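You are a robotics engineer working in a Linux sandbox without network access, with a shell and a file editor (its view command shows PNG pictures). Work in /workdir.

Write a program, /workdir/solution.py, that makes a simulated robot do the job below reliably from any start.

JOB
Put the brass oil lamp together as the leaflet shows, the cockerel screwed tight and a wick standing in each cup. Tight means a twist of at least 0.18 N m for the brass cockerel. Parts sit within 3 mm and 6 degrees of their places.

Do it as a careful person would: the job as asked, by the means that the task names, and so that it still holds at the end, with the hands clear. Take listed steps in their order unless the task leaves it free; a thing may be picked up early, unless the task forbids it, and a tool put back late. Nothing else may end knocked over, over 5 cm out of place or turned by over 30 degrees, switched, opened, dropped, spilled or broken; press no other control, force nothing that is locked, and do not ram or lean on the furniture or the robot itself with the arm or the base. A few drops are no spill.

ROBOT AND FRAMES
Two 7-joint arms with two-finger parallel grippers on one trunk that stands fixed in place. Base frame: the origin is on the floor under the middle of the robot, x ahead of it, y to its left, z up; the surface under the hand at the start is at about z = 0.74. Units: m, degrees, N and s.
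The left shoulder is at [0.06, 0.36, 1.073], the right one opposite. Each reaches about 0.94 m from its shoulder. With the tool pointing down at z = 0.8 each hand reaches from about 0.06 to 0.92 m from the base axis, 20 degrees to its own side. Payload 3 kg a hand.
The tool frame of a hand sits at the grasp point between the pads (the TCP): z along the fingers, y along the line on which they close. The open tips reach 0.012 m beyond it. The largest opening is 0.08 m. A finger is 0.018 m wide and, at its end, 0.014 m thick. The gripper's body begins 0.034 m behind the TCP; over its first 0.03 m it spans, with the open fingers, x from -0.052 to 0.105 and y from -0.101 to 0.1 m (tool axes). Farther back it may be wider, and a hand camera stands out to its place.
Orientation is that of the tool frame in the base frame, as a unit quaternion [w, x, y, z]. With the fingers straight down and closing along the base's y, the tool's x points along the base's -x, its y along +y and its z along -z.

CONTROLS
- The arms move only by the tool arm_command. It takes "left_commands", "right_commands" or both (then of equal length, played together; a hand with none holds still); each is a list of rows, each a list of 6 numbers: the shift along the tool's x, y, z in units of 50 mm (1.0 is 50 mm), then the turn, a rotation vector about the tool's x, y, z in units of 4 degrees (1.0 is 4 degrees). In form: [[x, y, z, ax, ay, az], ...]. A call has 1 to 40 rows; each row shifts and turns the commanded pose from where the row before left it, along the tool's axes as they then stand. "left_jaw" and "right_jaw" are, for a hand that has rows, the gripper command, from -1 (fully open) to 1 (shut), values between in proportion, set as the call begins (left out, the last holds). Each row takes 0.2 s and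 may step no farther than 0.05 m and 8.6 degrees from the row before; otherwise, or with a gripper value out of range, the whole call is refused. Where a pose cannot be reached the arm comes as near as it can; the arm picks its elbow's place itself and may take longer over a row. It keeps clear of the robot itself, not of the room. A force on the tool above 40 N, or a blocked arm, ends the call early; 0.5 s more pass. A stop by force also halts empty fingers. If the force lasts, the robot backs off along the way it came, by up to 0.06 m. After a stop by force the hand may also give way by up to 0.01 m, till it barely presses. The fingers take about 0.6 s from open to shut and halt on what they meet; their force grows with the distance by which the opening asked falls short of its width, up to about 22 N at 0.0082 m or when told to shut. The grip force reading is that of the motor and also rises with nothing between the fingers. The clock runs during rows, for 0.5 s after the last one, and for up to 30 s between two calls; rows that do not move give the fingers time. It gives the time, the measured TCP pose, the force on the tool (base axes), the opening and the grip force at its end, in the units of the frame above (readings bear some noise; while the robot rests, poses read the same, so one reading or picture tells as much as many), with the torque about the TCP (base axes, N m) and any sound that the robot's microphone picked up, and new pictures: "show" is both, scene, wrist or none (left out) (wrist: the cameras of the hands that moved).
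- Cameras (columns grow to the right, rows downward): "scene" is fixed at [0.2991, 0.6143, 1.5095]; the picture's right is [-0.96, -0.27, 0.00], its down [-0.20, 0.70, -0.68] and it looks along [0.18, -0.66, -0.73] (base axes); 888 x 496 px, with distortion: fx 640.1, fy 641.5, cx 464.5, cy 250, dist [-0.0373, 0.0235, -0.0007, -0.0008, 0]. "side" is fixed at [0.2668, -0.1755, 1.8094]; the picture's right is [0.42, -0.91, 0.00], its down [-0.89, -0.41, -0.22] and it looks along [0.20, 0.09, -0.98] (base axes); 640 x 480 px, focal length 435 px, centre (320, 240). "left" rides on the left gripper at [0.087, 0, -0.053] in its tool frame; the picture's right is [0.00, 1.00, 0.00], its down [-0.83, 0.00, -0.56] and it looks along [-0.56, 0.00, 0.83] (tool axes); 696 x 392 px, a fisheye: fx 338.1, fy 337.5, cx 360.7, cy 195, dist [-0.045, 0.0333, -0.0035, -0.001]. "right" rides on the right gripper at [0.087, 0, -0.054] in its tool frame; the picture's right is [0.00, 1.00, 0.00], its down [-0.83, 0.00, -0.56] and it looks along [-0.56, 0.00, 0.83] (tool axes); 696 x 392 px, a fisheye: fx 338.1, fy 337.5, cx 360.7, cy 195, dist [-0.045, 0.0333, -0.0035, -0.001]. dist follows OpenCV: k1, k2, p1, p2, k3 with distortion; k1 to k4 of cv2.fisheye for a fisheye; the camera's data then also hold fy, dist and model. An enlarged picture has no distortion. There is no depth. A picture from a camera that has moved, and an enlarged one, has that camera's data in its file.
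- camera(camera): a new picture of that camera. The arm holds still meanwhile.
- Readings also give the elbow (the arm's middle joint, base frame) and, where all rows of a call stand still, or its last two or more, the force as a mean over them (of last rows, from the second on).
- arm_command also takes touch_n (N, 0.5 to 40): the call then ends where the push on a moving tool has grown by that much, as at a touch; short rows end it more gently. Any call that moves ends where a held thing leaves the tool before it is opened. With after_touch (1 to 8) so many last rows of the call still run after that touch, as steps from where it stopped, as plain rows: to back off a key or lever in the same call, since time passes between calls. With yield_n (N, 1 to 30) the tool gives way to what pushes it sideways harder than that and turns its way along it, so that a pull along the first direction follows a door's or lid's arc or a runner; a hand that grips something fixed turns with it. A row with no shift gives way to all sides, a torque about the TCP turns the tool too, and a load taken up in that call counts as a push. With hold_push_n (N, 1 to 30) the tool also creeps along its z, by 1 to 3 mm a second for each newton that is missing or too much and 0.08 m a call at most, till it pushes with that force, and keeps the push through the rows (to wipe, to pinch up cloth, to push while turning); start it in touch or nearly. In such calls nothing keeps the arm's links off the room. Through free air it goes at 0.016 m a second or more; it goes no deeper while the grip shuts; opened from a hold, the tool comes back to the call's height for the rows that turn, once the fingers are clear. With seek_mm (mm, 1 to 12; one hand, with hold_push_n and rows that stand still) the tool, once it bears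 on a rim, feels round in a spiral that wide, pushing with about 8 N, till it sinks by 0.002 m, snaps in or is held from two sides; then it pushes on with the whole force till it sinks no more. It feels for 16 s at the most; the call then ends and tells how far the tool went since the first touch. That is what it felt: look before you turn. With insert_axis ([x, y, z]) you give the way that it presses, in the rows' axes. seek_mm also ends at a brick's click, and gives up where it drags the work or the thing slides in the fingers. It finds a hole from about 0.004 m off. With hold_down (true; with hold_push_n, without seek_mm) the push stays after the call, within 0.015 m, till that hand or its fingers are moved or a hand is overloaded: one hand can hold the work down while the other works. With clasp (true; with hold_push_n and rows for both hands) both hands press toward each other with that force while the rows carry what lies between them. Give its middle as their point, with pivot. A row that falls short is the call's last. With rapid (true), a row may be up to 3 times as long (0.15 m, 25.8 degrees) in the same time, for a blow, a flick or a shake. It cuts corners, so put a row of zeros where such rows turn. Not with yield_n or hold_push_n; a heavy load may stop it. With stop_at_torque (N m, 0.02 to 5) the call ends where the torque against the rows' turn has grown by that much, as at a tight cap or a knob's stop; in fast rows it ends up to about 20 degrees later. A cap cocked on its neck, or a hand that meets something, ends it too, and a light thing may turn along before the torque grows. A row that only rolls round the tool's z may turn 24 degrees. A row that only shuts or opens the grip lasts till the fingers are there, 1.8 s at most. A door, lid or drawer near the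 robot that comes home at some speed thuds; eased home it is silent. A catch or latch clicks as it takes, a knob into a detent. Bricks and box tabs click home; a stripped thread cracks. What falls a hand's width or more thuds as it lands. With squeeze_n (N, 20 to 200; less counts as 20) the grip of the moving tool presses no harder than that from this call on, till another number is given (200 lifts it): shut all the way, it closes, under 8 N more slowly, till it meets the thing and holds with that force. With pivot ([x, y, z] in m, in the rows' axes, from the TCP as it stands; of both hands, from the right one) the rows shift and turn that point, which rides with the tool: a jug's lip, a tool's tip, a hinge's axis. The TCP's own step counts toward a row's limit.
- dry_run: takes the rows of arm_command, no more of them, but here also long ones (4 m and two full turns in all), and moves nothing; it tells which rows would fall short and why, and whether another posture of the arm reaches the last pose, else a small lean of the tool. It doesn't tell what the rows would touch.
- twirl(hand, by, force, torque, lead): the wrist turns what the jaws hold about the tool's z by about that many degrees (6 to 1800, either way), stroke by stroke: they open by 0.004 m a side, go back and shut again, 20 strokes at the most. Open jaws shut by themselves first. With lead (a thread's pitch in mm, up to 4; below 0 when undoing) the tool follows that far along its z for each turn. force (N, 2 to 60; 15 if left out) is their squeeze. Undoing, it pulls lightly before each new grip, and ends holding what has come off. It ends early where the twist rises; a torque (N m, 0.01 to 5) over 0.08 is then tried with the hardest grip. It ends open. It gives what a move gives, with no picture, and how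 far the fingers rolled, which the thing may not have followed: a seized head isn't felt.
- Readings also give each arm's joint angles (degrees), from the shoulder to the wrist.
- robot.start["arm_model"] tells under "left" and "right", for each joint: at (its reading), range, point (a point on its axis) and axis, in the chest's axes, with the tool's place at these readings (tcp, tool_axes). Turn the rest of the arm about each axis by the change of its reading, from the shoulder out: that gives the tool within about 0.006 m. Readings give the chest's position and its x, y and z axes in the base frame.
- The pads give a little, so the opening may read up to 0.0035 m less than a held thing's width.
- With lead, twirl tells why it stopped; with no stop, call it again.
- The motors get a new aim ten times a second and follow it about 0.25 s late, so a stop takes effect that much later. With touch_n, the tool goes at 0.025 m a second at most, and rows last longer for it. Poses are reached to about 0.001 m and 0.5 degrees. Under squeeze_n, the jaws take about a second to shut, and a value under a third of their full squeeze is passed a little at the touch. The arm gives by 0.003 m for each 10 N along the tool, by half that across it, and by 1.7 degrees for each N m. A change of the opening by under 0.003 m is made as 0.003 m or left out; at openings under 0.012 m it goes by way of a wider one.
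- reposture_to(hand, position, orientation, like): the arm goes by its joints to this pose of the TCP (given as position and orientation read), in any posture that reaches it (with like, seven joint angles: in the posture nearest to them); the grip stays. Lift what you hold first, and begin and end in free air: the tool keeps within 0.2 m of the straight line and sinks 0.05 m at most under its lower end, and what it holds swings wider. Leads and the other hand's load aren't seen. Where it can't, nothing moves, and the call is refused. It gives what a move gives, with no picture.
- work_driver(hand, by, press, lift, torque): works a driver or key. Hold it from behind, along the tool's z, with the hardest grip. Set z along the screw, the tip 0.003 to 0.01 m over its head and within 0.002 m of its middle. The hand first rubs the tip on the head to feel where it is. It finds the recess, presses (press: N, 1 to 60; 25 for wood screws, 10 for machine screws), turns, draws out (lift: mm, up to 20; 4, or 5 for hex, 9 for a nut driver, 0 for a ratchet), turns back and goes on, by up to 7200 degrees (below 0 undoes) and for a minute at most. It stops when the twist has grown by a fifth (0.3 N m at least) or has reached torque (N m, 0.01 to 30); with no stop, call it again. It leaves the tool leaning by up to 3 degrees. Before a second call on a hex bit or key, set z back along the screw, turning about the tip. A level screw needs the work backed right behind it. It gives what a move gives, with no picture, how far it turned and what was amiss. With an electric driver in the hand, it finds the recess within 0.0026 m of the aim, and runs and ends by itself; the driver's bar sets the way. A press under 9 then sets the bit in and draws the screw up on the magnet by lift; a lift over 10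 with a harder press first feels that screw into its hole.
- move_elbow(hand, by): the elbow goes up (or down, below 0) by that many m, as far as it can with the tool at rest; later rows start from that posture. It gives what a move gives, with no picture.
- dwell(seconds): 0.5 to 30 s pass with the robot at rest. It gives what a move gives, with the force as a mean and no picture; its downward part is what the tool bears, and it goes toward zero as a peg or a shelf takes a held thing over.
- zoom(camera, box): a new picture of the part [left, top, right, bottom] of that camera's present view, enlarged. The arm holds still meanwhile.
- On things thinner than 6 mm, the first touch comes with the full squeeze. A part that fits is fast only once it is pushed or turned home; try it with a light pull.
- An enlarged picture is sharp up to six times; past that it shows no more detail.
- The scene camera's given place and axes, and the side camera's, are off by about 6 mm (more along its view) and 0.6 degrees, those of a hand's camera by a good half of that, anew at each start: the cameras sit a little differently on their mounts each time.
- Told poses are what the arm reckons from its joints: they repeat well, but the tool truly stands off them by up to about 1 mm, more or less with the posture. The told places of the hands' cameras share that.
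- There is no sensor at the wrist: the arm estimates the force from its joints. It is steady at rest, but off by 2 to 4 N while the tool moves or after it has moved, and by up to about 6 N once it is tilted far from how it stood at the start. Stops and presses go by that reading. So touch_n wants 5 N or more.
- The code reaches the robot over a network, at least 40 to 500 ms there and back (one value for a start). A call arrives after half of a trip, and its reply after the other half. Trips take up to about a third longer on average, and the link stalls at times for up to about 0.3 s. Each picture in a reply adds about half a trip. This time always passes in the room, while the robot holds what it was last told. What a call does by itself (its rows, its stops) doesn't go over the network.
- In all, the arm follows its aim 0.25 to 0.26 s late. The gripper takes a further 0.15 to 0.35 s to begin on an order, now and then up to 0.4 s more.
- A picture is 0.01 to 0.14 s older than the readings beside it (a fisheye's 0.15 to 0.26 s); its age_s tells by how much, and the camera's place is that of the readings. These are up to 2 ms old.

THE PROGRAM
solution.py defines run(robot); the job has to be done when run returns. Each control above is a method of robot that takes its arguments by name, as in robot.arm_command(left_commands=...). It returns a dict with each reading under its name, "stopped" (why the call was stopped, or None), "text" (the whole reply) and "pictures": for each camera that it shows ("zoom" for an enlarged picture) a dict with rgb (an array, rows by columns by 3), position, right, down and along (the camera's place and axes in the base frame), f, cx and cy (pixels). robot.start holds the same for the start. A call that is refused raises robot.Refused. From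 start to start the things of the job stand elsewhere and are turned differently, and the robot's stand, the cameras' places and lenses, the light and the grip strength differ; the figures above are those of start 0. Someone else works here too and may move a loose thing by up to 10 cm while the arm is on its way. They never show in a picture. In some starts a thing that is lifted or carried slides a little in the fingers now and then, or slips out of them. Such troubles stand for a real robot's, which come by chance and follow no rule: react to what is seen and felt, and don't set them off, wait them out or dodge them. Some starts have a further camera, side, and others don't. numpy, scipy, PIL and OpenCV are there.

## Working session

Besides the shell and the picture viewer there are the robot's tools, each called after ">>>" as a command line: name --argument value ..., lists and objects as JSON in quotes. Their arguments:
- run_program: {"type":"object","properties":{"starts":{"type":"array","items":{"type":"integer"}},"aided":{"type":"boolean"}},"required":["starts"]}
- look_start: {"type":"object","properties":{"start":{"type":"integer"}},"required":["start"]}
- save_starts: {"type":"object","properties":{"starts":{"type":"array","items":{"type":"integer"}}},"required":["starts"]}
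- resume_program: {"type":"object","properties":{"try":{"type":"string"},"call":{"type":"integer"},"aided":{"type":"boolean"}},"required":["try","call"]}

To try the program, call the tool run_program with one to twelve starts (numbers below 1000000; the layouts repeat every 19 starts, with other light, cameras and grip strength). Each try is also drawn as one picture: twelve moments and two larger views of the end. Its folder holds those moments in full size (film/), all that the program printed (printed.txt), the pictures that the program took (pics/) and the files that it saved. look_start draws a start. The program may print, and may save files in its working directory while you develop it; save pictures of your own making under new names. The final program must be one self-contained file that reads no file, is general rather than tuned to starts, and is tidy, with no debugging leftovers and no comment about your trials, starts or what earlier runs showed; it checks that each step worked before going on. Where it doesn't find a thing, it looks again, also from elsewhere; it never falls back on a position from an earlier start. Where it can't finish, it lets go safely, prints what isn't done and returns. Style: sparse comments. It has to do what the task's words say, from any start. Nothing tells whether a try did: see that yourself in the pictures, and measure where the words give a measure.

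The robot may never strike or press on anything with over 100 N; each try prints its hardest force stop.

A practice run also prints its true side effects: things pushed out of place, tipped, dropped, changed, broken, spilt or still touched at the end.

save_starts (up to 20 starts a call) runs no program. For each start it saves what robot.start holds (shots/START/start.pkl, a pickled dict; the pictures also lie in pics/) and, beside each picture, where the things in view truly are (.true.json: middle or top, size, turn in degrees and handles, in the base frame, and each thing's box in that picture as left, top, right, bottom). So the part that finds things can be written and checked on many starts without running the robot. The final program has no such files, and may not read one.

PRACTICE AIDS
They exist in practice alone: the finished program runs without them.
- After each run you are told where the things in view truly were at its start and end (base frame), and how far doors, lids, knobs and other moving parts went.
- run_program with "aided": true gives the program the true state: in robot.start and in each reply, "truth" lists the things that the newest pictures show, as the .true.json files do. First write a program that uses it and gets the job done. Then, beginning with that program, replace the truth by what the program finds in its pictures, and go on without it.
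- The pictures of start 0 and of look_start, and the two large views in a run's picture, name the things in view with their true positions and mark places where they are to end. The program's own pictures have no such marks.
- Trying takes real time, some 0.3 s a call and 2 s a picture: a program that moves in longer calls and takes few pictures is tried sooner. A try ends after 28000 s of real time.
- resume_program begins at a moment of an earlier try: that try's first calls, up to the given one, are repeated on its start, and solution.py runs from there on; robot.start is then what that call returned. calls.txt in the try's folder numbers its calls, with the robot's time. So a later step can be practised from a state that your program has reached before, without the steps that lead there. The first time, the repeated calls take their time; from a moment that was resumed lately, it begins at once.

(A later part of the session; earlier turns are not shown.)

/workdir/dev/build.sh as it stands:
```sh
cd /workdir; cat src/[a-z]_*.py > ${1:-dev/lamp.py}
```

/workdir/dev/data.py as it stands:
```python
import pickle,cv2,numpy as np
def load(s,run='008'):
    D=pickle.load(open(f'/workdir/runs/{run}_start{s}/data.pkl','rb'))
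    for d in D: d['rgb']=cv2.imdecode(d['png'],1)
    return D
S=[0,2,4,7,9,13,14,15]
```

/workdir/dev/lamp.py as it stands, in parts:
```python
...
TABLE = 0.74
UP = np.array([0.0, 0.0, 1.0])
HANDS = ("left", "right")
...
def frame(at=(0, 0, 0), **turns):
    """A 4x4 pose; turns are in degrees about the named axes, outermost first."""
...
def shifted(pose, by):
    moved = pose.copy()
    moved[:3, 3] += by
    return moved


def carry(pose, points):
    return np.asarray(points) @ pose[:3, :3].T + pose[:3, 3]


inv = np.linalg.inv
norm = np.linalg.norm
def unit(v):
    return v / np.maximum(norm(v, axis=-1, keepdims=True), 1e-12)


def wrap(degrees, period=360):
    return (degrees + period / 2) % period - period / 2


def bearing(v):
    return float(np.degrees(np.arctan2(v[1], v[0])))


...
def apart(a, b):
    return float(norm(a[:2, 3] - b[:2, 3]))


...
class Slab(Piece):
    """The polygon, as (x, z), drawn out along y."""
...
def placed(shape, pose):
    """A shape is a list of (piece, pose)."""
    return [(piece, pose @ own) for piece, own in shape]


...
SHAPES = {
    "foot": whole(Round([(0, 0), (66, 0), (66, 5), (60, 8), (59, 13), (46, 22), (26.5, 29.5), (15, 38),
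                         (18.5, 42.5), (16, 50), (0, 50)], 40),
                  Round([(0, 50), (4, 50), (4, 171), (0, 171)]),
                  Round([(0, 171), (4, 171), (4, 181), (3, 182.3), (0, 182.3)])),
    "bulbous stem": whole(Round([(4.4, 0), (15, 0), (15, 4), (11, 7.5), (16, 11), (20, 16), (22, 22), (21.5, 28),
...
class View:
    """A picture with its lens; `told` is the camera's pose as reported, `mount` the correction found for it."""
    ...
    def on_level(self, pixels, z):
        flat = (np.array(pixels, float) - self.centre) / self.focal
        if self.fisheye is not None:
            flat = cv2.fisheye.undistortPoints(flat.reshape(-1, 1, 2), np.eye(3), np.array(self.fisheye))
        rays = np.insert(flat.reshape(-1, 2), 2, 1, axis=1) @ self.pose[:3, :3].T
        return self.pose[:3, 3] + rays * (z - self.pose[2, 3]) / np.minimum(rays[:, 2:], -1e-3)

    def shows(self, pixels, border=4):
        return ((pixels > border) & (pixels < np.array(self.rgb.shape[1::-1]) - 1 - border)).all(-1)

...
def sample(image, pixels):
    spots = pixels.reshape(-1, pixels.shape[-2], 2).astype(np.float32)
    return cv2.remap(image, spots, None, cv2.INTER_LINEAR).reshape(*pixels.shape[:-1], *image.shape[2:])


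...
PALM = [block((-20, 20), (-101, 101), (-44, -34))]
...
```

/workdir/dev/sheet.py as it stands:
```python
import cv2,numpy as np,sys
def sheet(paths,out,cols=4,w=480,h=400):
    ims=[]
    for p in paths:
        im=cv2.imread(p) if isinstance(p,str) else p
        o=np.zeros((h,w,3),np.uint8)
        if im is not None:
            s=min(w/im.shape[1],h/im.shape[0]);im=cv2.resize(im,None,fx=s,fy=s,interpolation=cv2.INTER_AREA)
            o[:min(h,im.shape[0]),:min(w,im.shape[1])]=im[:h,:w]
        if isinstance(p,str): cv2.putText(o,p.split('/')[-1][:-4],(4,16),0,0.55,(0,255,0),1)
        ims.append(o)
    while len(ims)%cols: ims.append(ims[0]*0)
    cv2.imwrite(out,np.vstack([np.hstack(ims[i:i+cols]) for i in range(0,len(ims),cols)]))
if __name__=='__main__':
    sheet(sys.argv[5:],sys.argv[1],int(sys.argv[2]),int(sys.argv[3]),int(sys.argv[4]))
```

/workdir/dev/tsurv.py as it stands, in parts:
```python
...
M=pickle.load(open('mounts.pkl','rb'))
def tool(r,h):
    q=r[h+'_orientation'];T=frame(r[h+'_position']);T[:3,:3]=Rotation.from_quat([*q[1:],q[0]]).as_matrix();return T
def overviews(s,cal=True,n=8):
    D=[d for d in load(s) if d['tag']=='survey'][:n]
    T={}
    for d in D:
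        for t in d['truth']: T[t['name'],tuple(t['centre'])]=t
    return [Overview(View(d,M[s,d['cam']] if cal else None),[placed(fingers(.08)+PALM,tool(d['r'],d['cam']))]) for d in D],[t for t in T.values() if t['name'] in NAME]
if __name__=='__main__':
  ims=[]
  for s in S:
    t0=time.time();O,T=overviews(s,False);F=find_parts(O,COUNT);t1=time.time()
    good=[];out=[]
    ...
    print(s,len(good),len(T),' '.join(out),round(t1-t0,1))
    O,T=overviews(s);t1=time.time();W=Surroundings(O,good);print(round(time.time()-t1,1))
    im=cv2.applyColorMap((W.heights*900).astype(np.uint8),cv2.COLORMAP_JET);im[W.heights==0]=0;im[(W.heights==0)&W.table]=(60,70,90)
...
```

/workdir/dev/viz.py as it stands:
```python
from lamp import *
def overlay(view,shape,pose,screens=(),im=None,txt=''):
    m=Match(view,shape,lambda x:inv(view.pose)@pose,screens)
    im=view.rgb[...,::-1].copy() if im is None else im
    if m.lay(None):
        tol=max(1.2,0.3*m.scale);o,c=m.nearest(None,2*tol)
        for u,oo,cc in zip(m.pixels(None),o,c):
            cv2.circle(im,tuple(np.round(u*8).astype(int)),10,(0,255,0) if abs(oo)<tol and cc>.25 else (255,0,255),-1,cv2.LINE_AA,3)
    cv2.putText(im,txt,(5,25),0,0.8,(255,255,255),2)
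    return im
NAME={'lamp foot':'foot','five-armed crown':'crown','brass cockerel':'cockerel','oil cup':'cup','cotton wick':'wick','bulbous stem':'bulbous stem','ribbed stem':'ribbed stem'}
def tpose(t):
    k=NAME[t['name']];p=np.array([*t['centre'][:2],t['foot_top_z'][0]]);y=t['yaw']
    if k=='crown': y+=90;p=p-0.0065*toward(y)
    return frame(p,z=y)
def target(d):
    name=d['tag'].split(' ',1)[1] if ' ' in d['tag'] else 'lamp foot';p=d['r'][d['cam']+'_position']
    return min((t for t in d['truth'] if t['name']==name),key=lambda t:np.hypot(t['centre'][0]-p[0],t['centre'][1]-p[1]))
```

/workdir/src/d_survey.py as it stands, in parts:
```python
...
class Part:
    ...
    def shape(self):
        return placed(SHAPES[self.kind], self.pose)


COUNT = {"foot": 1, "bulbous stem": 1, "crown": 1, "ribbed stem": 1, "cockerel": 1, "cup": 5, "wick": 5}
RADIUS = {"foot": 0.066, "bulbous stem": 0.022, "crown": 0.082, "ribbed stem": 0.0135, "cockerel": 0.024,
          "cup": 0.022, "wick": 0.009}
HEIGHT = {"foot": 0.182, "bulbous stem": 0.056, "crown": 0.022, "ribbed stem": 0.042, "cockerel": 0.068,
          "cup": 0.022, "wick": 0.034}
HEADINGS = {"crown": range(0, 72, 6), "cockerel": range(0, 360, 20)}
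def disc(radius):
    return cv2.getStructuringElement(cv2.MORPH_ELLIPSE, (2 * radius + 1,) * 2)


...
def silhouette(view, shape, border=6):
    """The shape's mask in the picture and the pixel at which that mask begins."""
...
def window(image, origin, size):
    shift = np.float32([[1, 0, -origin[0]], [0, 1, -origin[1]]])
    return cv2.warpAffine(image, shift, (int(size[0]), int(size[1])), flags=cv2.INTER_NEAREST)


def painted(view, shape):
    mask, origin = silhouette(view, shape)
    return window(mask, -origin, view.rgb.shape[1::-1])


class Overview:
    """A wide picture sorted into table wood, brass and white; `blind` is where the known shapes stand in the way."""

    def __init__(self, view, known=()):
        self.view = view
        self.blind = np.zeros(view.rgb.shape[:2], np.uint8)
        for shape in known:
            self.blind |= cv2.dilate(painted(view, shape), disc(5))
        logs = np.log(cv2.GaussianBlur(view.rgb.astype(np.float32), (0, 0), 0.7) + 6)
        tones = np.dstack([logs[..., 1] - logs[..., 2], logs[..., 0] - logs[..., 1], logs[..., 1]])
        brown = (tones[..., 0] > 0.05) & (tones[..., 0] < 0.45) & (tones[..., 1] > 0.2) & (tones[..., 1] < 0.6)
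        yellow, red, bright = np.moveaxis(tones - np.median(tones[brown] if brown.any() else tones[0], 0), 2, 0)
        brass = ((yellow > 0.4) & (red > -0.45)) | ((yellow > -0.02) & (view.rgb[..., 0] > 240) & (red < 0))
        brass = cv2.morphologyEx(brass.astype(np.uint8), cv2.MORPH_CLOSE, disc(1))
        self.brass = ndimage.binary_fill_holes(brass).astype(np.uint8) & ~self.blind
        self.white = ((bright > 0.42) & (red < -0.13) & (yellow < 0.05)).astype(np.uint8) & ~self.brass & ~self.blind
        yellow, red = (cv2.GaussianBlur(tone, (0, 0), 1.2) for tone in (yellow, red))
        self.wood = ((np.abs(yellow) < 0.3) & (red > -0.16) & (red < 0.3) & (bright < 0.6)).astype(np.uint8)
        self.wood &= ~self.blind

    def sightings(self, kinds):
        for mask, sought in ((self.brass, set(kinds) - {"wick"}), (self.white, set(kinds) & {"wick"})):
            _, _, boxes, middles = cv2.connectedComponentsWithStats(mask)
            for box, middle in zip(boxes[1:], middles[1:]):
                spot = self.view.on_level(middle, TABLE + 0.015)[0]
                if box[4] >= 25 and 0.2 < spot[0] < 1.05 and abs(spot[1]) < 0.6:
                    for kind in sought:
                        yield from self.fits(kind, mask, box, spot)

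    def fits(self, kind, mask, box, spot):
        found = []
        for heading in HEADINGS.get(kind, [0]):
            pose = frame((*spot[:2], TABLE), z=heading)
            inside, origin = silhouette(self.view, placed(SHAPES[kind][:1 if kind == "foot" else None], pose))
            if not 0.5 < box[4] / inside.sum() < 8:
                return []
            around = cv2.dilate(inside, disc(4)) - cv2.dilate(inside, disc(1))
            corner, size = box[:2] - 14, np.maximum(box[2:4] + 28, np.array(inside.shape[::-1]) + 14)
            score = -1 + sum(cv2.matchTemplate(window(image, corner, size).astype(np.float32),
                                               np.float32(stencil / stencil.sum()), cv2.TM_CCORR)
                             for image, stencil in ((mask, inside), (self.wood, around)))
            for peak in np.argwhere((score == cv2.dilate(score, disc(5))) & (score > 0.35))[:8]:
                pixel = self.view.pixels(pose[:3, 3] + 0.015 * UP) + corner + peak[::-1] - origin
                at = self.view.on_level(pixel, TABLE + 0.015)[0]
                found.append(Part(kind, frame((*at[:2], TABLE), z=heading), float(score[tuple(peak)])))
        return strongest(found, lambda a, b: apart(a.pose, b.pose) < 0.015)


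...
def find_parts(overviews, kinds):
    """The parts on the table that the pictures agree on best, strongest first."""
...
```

View /workdir/dev/a.jpg

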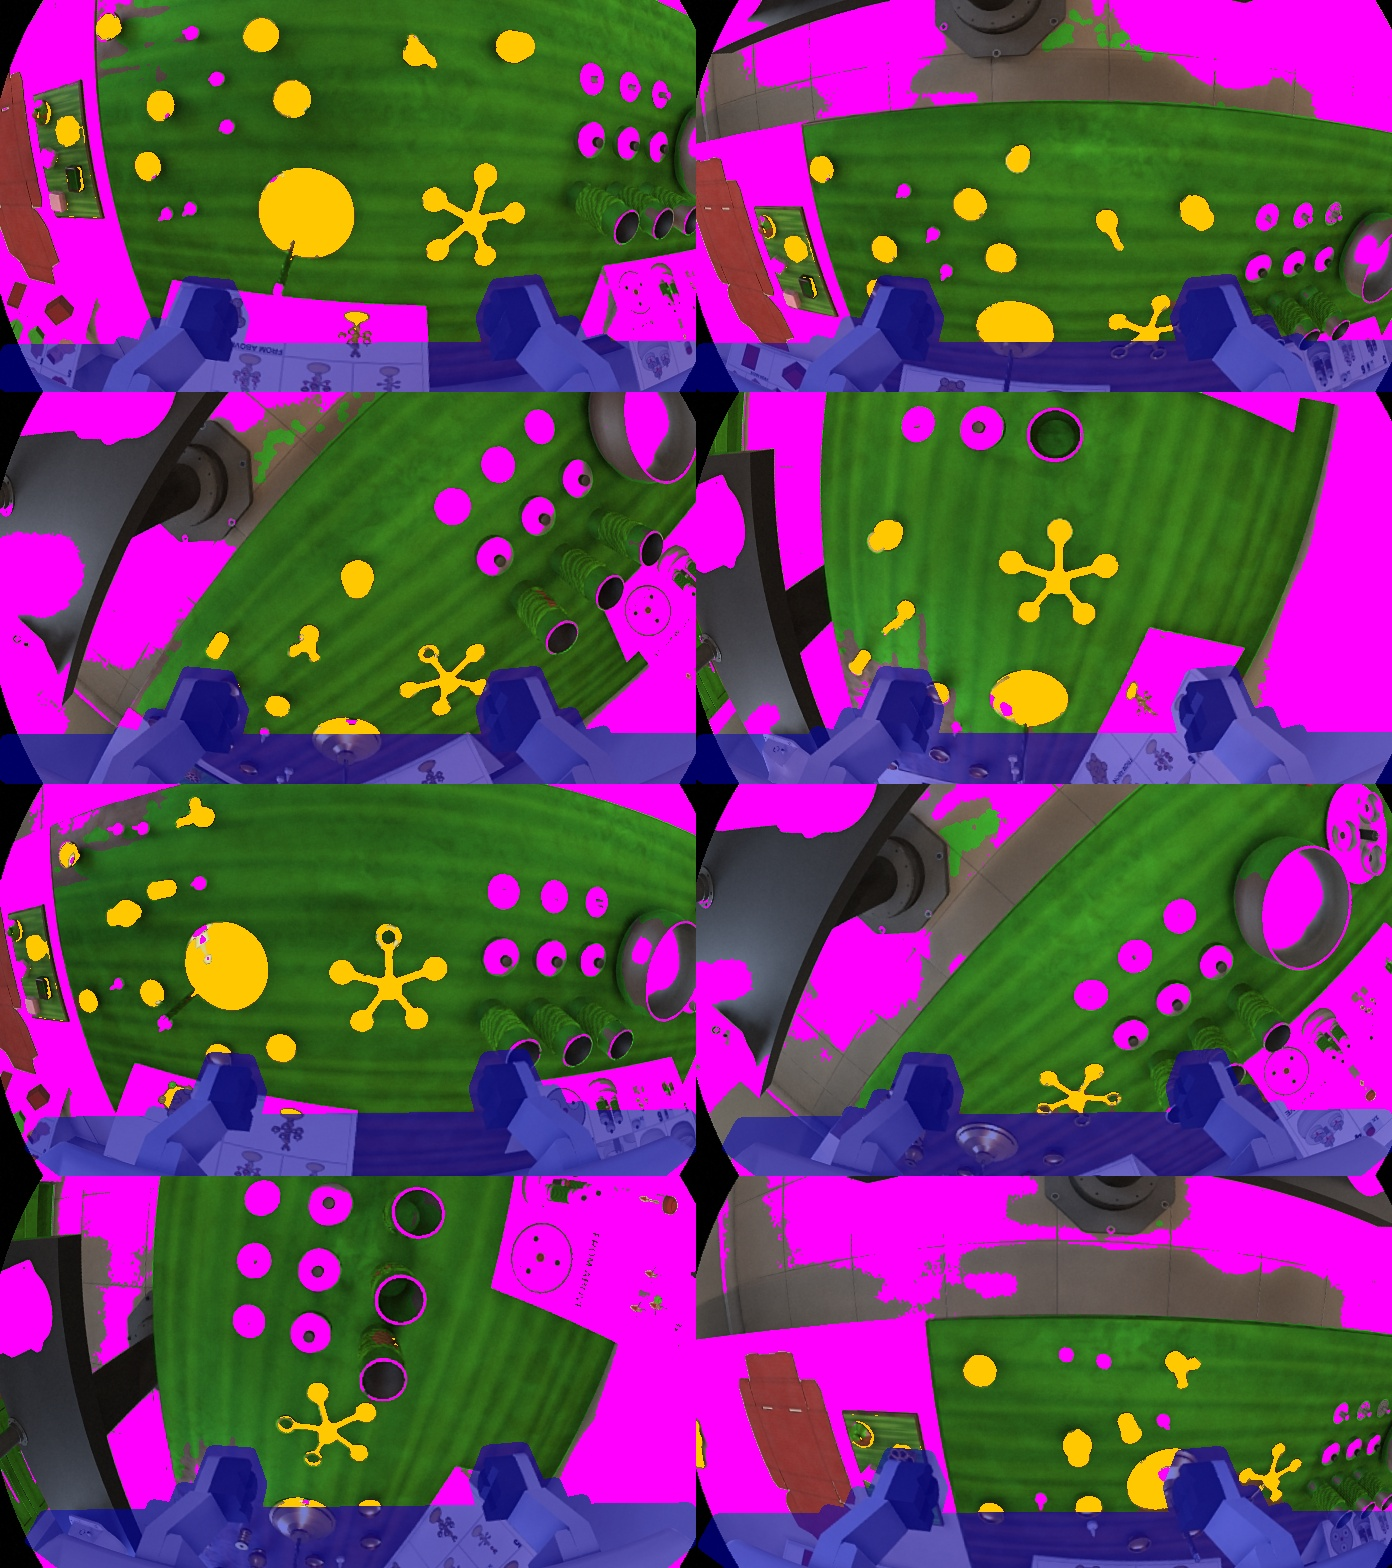

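```bash
cd /workdir; python3 - <<'E'
s=open('src/d_survey.py').read()
i=s.index("class Overview:")
s=s[:i]+'''class Overview:
    """A wide picture sorted into table wood, brass and white; `blind` is where known things stand in the way."""

    def __init__(self, view):
        self.view = view
        logs = np.log(cv2.GaussianBlur(view.rgb.astype(np.float32), (0, 0), 0.7) + 6)
        tones = np.dstack([logs[..., 1] - logs[..., 2], logs[..., 0] - logs[..., 1], logs[..., 1]])
        brown = (tones[..., 0] > 0.05) & (tones[..., 0] < 0.45) & (tones[..., 1] > 0.2) & (tones[..., 1] < 0.6)
        yellow, red, bright = np.moveaxis(tones - np.median(tones[brown] if brown.any() else tones[0], 0), 2, 0)
        brass = ((yellow > 0.4) & (red > -0.45)) | ((yellow > -0.02) & (view.rgb[..., 0] > 240) & (red < 0))
        brass = cv2.morphologyEx(np.uint8(brass), cv2.MORPH_CLOSE, disc(1))
        self.brass = np.uint8(ndimage.binary_fill_holes(brass))
        self.white = np.uint8((bright > 0.42) & (red < -0.13) & (yellow < 0.05)) & ~self.brass
        yellow, red = (cv2.GaussianBlur(tone, (0, 0), 1.2) for tone in (yellow, red))
        self.wood = np.uint8((np.abs(yellow) < 0.3) & (red > -0.16) & (red < 0.3) & (bright < 0.6))
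        self.blind = np.uint8(view.rgb.max(2) < 8)

    def ignore(self, shape):
        self.blind |= cv2.dilate(painted(self.view, shape), disc(4))
        for mask in (self.brass, self.white, self.wood):
            mask &= ~self.blind

    def bare_table(self):
        _, labels, boxes, _ = cv2.connectedComponentsWithStats(cv2.erode(self.wood, disc(3)), connectivity=4)
        return cv2.dilate(np.uint8((boxes[labels, 4] > 4000) & (labels > 0)), disc(2))

    def sees(self, point):
        pixel = self.view.pixels(point)
        return bool(self.view.shows(pixel, 15)) and not self.blind[int(pixel[1]), int(pixel[0])]

    def sightings(self, kind, shape, stances):
        """Where the shape's outline, in one of the stances, matches a patch of its colour."""
        mask = self.white if kind == "wick" else self.brass
        _, _, boxes, middles = cv2.connectedComponentsWithStats(mask)
        found = []
        for box, middle in zip(boxes[1:], middles[1:]):
            spot = self.view.on_level(middle, TABLE + 0.015)[0]
            if box[4] < 25 or not 0.2 < spot[0] < 1.05 or abs(spot[1]) > 0.6:
                continue
            for stance in stances:
                pose = shifted(stance, (*spot[:2], TABLE))
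                inside, origin = silhouette(self.view, placed(shape, pose))
                if not 0.45 < box[4] / inside.sum() < 8:
                    break
                around = cv2.dilate(inside, disc(4)) - cv2.dilate(inside, disc(1))
                corner, size = box[:2] - 14, np.maximum(box[2:4] + 28, np.array(inside.shape[::-1]) + 14)
                filled, spilt, wood = (
                    cv2.matchTemplate(np.float32(window(image, corner, size)), np.float32(stencil / stencil.sum()),
                                      cv2.TM_CCORR) for image, stencil in ((mask, inside), (mask, around),
                                                                           (self.wood, around)))
                score = filled - spilt - np.maximum(0.5 - wood, 0) * 1.5
                for peak in np.argwhere((score == cv2.dilate(score, disc(5))) & (score > 0.4))[:8]:
                    at = self.view.on_level(self.view.pixels(spot) + corner + peak[::-1] - origin, spot[2])[0]
                    found.append(Part(kind, shifted(pose, at - spot), float(score[tuple(peak)])))
        return strongest(found, lambda a, b: apart(a.pose, b.pose) < 0.015)


def strongest(parts, clash):
    kept = []
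    for part in sorted(parts, key=lambda p: -p.strength):
        if not any(clash(part, other) for other in kept):
            kept.append(part)
    return kept


def agreed(overviews, kind, shape, stances):
    """Sightings merged over the pictures, and weighed by how many of those that could show them do."""
    seen = [overview.sightings(kind, shape, stances) for overview in overviews]
    found = []
    for part in itertools.chain(*seen):
        alike = [next((p for p in sightings if apart(p.pose, part.pose) < 0.016), None) for sightings in seen]
        missed = sum(p is None and o.sees(part.pose[:3, 3] + 0.015 * UP) for p, o in zip(alike, overviews))
        alike = [p for p in alike if p]
        weights = np.array([(p.strength - 0.35) ** 3 for p in alike])
        pose = alike[np.argmax(weights)].pose.copy()
        pose[:3, 3] = np.average([p.pose[:3, 3] for p in alike], 0, weights)
        found.append(Part(kind, pose, weights.sum() * (len(alike) / (len(alike) + missed)) ** 2))
    return found


def overlap(a, b):
    return apart(a.pose, b.pose) < 0.8 * (RADIUS[a.kind] + RADIUS[b.kind])


def upright(kind):
    return [frame(z=heading) for heading in HEADINGS.get(kind, [0])]


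class Surroundings:
    """The table top, and what else stands there: whatever no picture shows to be empty space over bare table."""
    CELL, CORNER, SIZE = 0.005, np.array([0.1, -0.75, TABLE]), (210, 300)
    LEVELS = np.r_[0:0.15:0.01, 0.15:0.26:0.02]

    def __init__(self, overviews, parts):
        ground = np.insert(np.moveaxis(np.indices(self.SIZE), 0, 2), 2, 0, axis=2) * self.CELL + self.CORNER
        cells = ground + self.LEVELS[:, None, None, None] * UP
        bare, other = [], []
        for overview in overviews:
            pixels, table = overview.view.pixels(cells), overview.bare_table()
            bare.append(sample(table, pixels) > 0)
            other.append(sample(1 - (table | cv2.dilate(overview.brass, disc(3)) | overview.blind), pixels) > 0)
        empty = np.any(bare, 0)
        own = np.any([norm(ground - p.pose[:3, 3], axis=2) < RADIUS[p.kind] + 0.012 for p in parts], 0)
        self.table = own | (np.sum(bare, 0)[0] >= np.maximum(np.sum(other, 0)[0], 1))
        front = np.percentile(self.table.argmax(0)[self.table.any(0)], 60)
        beyond = (np.arange(self.SIZE[0]) > front + 4)[:, None]
        solid = ~own & np.any(other, 0)[0] & np.logical_and.accumulate(~empty)
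        hiding = 0
        for overview, seen in zip(overviews, other):
            eye = overview.view.pose[:3, 3]
            behind = eye + (cells - eye) * ((TABLE - eye[2]) / np.minimum(cells[..., 2:] - eye[2], -0.01))
            hiding = hiding + (seen & (sample(np.uint8(self.table), self.cell_of(behind)[..., 1::-1]) > 0))
        solid |= (hiding >= 3) & ~empty & (self.LEVELS < 0.15)[:, None, None]
        solid = ndimage.binary_opening(solid & beyond, np.ones((1, 3, 3)))
        self.heights = ndimage.grey_closing((solid * (self.LEVELS + 0.005)[:, None, None]).max(0), 5)
        filled = self.heights[::2, ::2, None] > np.arange(0, 0.28, 2 * self.CELL)
        skin = filled & ~ndimage.binary_erosion(filled, np.ones((3, 3, 3)), border_value=1)
        self.points = np.argwhere(skin) * 2 * self.CELL + self.CORNER + self.CELL * UP

    def cell_of(self, points):
        return (points - self.CORNER) / self.CELL

    def on_table(self, point, radius):
        row, col = np.round(self.cell_of(point)[:2]).astype(int)
        half = int(radius / self.CELL) + 1
        patch = window(np.uint8(self.table), (col - half, row - half), (2 * half + 1,) * 2)
        return patch[disc(half) > 0].mean() > 0.97


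'''
open('src/d_survey.py','w').write(s)
E
cat > src/e_hand.py <<'E'
# ---------------------------------------------------------------- the hand and arm

FLIP = frame(y=180)
SIDE = {"left": 1, "right": -1}
UPPER_ARM, FOREARM, WRIST_OFFSET, HAND_LENGTH = 0.327, 0.393, 0.088, 0.207
ROLL_RANGE = (-209, 119)
FINGER_BLOCKS = [((-9, 9), (0, 14.5), (-6, 12)), ((-10, 10), (4, 20), (-15, -6)), ((-11, 11), (10, 27), (-34, -15))]


def tool_at(point, yaw, tilt=0.0):
    """Fingers down; the camera is on the side away from `yaw`, and a positive tilt raises it."""
    return frame(point, z=yaw, y=tilt) @ FLIP


def yaw_of(tool):
    return bearing(tool[:, 1]) - 90


def drawn_back(tool, distance):
    return tool @ frame((0, 0, -distance))


def fingers(gap):
    """The fingers as a shape that hides things from the hand's camera."""
    one = [(Slab([(x[0], z[0]), (x[1], z[0]), (x[1], z[1]), (x[0], z[1])], y[1] - y[0]),
            frame((0, gap / 2 + sum(y) / 2000, 0))) for x, y, z in FINGER_BLOCKS]
    return one + placed(one, frame(z=180))


def box(x, y, z):
    """A bulk is (pose, half sizes, rounding about its z)."""
    return frame(np.mean([x, y, z], 1) / 1000), np.ptp([x, y, z], 1) / 2000, 0.0


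def rod(a, b, radius):
    pose = frame((np.add(a, b)) / 2)
    pose[:3, 2] = unit(np.subtract(b, a))
    pose[:3, 0] = unit(np.cross(pose[:3, 2], (0.36, 0.48, 0.8)))
    pose[:3, 1] = np.cross(pose[:3, 2], pose[:3, 0])
    return pose, np.array([0, 0, norm(np.subtract(b, a)) / 2]), radius


HAND_BULK = [
    box((-21, 21), (-102, 102), (-46, -33)), box((-31, 31), (-102, 102), (-115, -46)),
    box((-53, -30), (-17, 17), (-82, -43)), box((26, 92), (-14, 14), (-99, -68)),
    (frame((0.093, 0, -0.066), y=-34), np.array([0.014, 0.014, 0.016]), 0.0),
    rod((0, 0, -0.115), (0, 0, -0.26), 0.05),
    *[rod((-0.044, y, -0.115), (-0.044, y, -0.16), 0.028) for y in (-0.044, 0.044)]]


def hand_bulk(gap):
    return HAND_BULK + [box(x, side * (np.array(y) + gap * 500), z) for x, y, z in FINGER_BLOCKS for side in (1, -1)]


def part_bulk(kind, pose):
    return [rod(pose[:3, 3], carry(pose, HEIGHT[kind] * UP), RADIUS[kind])]


def distance_to(bulk, points):
    backs = inv(np.array([pose for pose, _, _ in bulk]))
    local = backs[:, :3, :3] @ points.T + backs[:, :3, 3:]
    over = np.abs(local) - np.array([half for _, half, _ in bulk])[..., None]
    across = np.hypot(*np.maximum(over[:, :2], 0).swapaxes(0, 1)) - np.array([r for _, _, r in bulk])[:, None]
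    return float(np.maximum(across, over[:, 2]).min())


def lowest(bulk):
    return min(pose[2, 3] - np.abs(pose[2, :3]) @ half - r * np.hypot(*pose[2, :2]) for pose, half, r in bulk)


class Posture:
    """About how the arm stands with its tool at a pose and its elbow up."""

    def __init__(self, hand, tool):
        self.shoulder = np.array([0.06, 0.36 * SIDE[hand], 1.073])
        self.axis = tool[:3, 2]
        self.flange = tool[:3, 3] - HAND_LENGTH * self.axis
        self.elbow = self.shoulder + 0.1 * UP
        for _ in range(2):
            inward = self.elbow - self.flange
            self.inward = unit(inward - (inward @ self.axis) * self.axis)
            self.wrist = self.flange + WRIST_OFFSET * self.inward
            self.stretch = norm(self.wrist - self.shoulder)
            line = (self.wrist - self.shoulder) / self.stretch
            along = min((self.stretch ** 2 + UPPER_ARM ** 2 - FOREARM ** 2) / (2 * self.stretch), UPPER_ARM)
            rise = 0.7 * np.sqrt(max(UPPER_ARM ** 2 - along ** 2, 0))
            self.elbow = self.shoulder + along * line + rise * unit(UP - line[2] * line)
        roll = SIDE[hand] * np.degrees(np.arctan2(self.inward @ tool[:3, 1], self.inward @ tool[:3, 0]))
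        middle = np.mean(ROLL_RANGE)
        self.roll = middle + wrap(roll - middle)
        self.roll_spare = np.ptp(ROLL_RANGE) / 2 - abs(self.roll - middle)
        self.reach_spare = min(UPPER_ARM + FOREARM - 0.008 - self.stretch, self.stretch - 0.24)

    def bulk(self):
        across = np.cross(self.axis, self.inward)
        upper = self.wrist + 0.17 * unit(self.elbow - self.wrist)
        return [rod(self.flange, self.wrist, 0.06), rod(self.wrist - 0.13 * across, self.wrist + 0.13 * across, 0.06),
                rod(self.wrist, self.elbow, 0.065),
                *[rod(self.wrist + side * 0.085 * across, upper + side * 0.05 * across, 0.045) for side in (1, -1)]]


E
sh dev/build.sh; cd dev; python3 - <<'E'
import re
s=open('tsurv.py').read()
s=s.replace("""    return [Overview(View(d,M[s,d['cam']] if cal else None),[placed(fingers(.08)+PALM,tool(d['r'],d['cam']))]) for d in D],""","""    O=[Overview(View(d,M[s,d['cam']] if cal else None)) for d in D]
    for o,d in zip(O,D): o.ignore(placed(fingers(.08),tool(d['r'],d['cam'])))
    return O,""")
s=s.replace("O,T=overviews(s,False);F=find_parts(O,COUNT);","O,T=overviews(s);F=find(O);").replace("O,T=overviews(s);t1=time.time();W","W")
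s=s.replace("if __name__","""def find(O):
    foot=max(agreed(O,'foot',SHAPES['foot'][:1],upright('foot')),key=lambda p:p.strength)
    for o in O:o.ignore(foot.shape)
    return [foot]+[p for p in strongest([p for k in COUNT if k!='foot' for p in agreed(O,k,SHAPES[k],upright(k))],overlap) if p.strength>.01]
if __name__""")
open('tsurv.py','w').write(s)
E
python3 tsurv.py; python3 - <<'E'
from tsurv import *
def draw(im,v,bulk,T=np.eye(4),col=(0,255,0)):
    for pose,h,r in bulk:
        a=np.radians(np.arange(0,360,30)+15);ring=np.c_[np.sign(np.cos(a))*h[0]+r*np.cos(a),np.sign(np.sin(a))*h[1]+r*np.sin(a)]
        P=np.vstack([np.c_[ring,np.full(12,z)] for z in(-h[2],h[2])]);u=v.pixels(carry(T@pose,P))
        cv2.polylines(im,[cv2.convexHull(np.clip(u,-3000,3000).astype(np.int32))],True,col,1,cv2.LINE_AA)
ims=[];err=[]
for s in S:
    D=load(s)
    for d in D:
        for h in HANDS:
            p=Posture(h,tool(d['r'],h));e=np.array(d['r'][h+'_elbow'])
            err.append((p.roll-d['r'][h+'_joint angles'][6],p.roll,(e-p.elbow)[2],p.stretch))
    for d in D[:4]:
        if d['cam']=='scene':
            v=View(d);im=v.rgb[...,::-1].copy()
            for h in HANDS:
                T=tool(d['r'],h);draw(im,v,hand_bulk(.08),T);draw(im,v,Posture(h,T).bulk(),col=(0,0,255))
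            ims.append(im)
err=np.array(err)
for lo in range(-200,120,40):
    m=(err[:,1]>=lo)&(err[:,1]<lo+40)
    if m.any():print(lo,m.sum(),np.round(np.percentile(err[m,0],[0,50,100])),np.round(np.percentile(err[m,2],[0,50,100]),3))
sheet(ims[:6],'b.jpg',2,888,496)
E
```

```text
0 14 15 foo:0.75/2 cup:0.98/2 cup:0.95/2 cup:0.85/1 wic:0.75/2 wic:0.64/3 wic:0.58/3 wic:0.52/2 wic:0.51/1 rib:0.48/2 cup:0.46/1 cro:0.45/2/y-2 cup:0.35/1 !!rib:0.16/1 bul:0.16/1 !!wic:0.05/262 !!wic:0.04/410 !!wic:0.04/399 !!wic:0.03/327 !!wic:0.03/370 !!wic:0.02/310 !!wic:0.02/231 !!wic:0.02/288 !!wic:0.02/275 !!cup:0.02/174 !!wic:0.02/388 !!wic:0.01/212 3.0
1.4
2 14 15 foo:0.88/2 cup:0.95/2 cup:0.88/2 wic:0.84/2 bul:0.73/1 wic:0.72/2 cro:0.71/1/y-1 wic:0.59/2 wic:0.54/2 cup:0.46/1 wic:0.45/2 cup:0.39/2 cup:0.37/1 rib:0.31/2 !!rib:0.20/2 !!wic:0.07/317 !!wic:0.03/240 !!wic:0.02/262 !!wic:0.02/230 !!wic:0.02/367 !!cup:0.02/151 !!wic:0.02/352 !!wic:0.01/336 !!wic:0.01/193 !!wic:0.01/286 2.7
1.3
4 15 15 foo:0.80/2 bul:0.91/1 cup:0.91/2 wic:0.70/1 cup:0.69/2 cup:0.69/2 cup:0.67/1 wic:0.62/2 wic:0.58/1 cro:0.57/0/y-2 rib:0.55/1 wic:0.55/2 wic:0.53/1 coc:0.44/1/y-17 cup:0.39/1 !!wic:0.04/191 !!wic:0.03/143 !!wic:0.03/191 !!wic:0.01/145 2.9
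1.3
7 15 15 foo:0.72/2 bul:0.85/2 cup:0.77/2 cup:0.77/4 cup:0.77/2 wic:0.65/2 cup:0.63/1 cup:0.62/3 wic:0.55/1 wic:0.54/2 wic:0.44/3 wic:0.37/1 cro:0.37/2/y-2 rib:0.28/3 coc:0.26/0/y175 !!wic:0.04/170 !!wic:0.03/319 !!wic:0.03/207 !!wic:0.03/236 !!wic:0.03/337 !!wic:0.02/146 !!cup:0.02/141 !!wic:0.01/256 !!wic:0.01/350 !!wic:0.01/280 2.8
1.3
9 15 15 foo:0.73/2 bul:1.02/1 cup:0.88/1 cup:0.84/1 rib:0.83/1 wic:0.82/2 cup:0.80/2 wic:0.79/1 cup:0.73/1 cup:0.72/1 wic:0.64/1 wic:0.60/2 cro:0.59/0/y-1 wic:0.55/1 coc:0.38/1/y0 !!wic:0.06/238 !!wic:0.03/222 !!cup:0.03/161 !!wic:0.02/136 !!wic:0.02/242 !!wic:0.01/227 2.7
1.3
13 14 15 foo:0.92/4 cup:0.99/3 cup:0.87/2 cup:0.86/2 bul:0.85/3 rib:0.82/4 wic:0.76/2 cup:0.69/3 wic:0.63/1 wic:0.58/3 wic:0.53/2 cup:0.36/2 cro:0.35/4/y-1 wic:0.33/2 !!rib:0.11/4 !!wic:0.05/291 !!wic:0.03/146 !!wic:0.02/99 !!wic:0.02/221 !!wic:0.02/99 !!wic:0.01/147 !!wic:0.01/297 !!cup:0.01/108 !!wic:0.01/187 !!wic:0.01/180 2.8
1.4
14 14 15 foo:0.99/2 wic:0.82/2 cup:0.76/1 wic:0.75/2 wic:0.63/1 wic:0.56/2 cup:0.52/1 bul:0.50/2 wic:0.48/1 cup:0.40/1 cup:0.40/3 cro:0.35/2/y-1 rib:0.35/3 cup:0.32/1 !!rib:0.12/3 !!wic:0.03/136 !!wic:0.02/160 !!cup:0.02/131 2.8
1.4
15 14 15 foo:0.86/2 wic:0.90/2 cup:0.86/2 cup:0.82/2 cup:0.71/2 wic:0.69/2 wic:0.63/2 cro:0.58/1/y0 cup:0.56/3 rib:0.50/2 cup:0.44/2 wic:0.31/3 bul:0.31/1 wic:0.29/4 !!rib:0.24/2 !!cup:0.03/156 !!wic:0.03/140 !!wic:0.02/218 !!wic:0.02/104 !!wic:0.02/304 !!wic:0.01/106 !!wic:0.01/140 2.8
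1.4
-200 16 [-27. -18.  -1.] [-0.004  0.008  0.078]
-120 48 [-17.  -0.   3.] [0.013 0.052 0.078]
-80 32 [-13.  -9.  -6.] [0.062 0.067 0.069]
-40 189 [-13.  -8.   2.] [0.026 0.063 0.095]
0 197 [-15.  -0.   9.] [0.027 0.069 0.094]
40 14 [-12.  -9.  13.] [0.052 0.079 0.092]
80 16 [-7. -5. -1.] [0.033 0.049 0.078]
```

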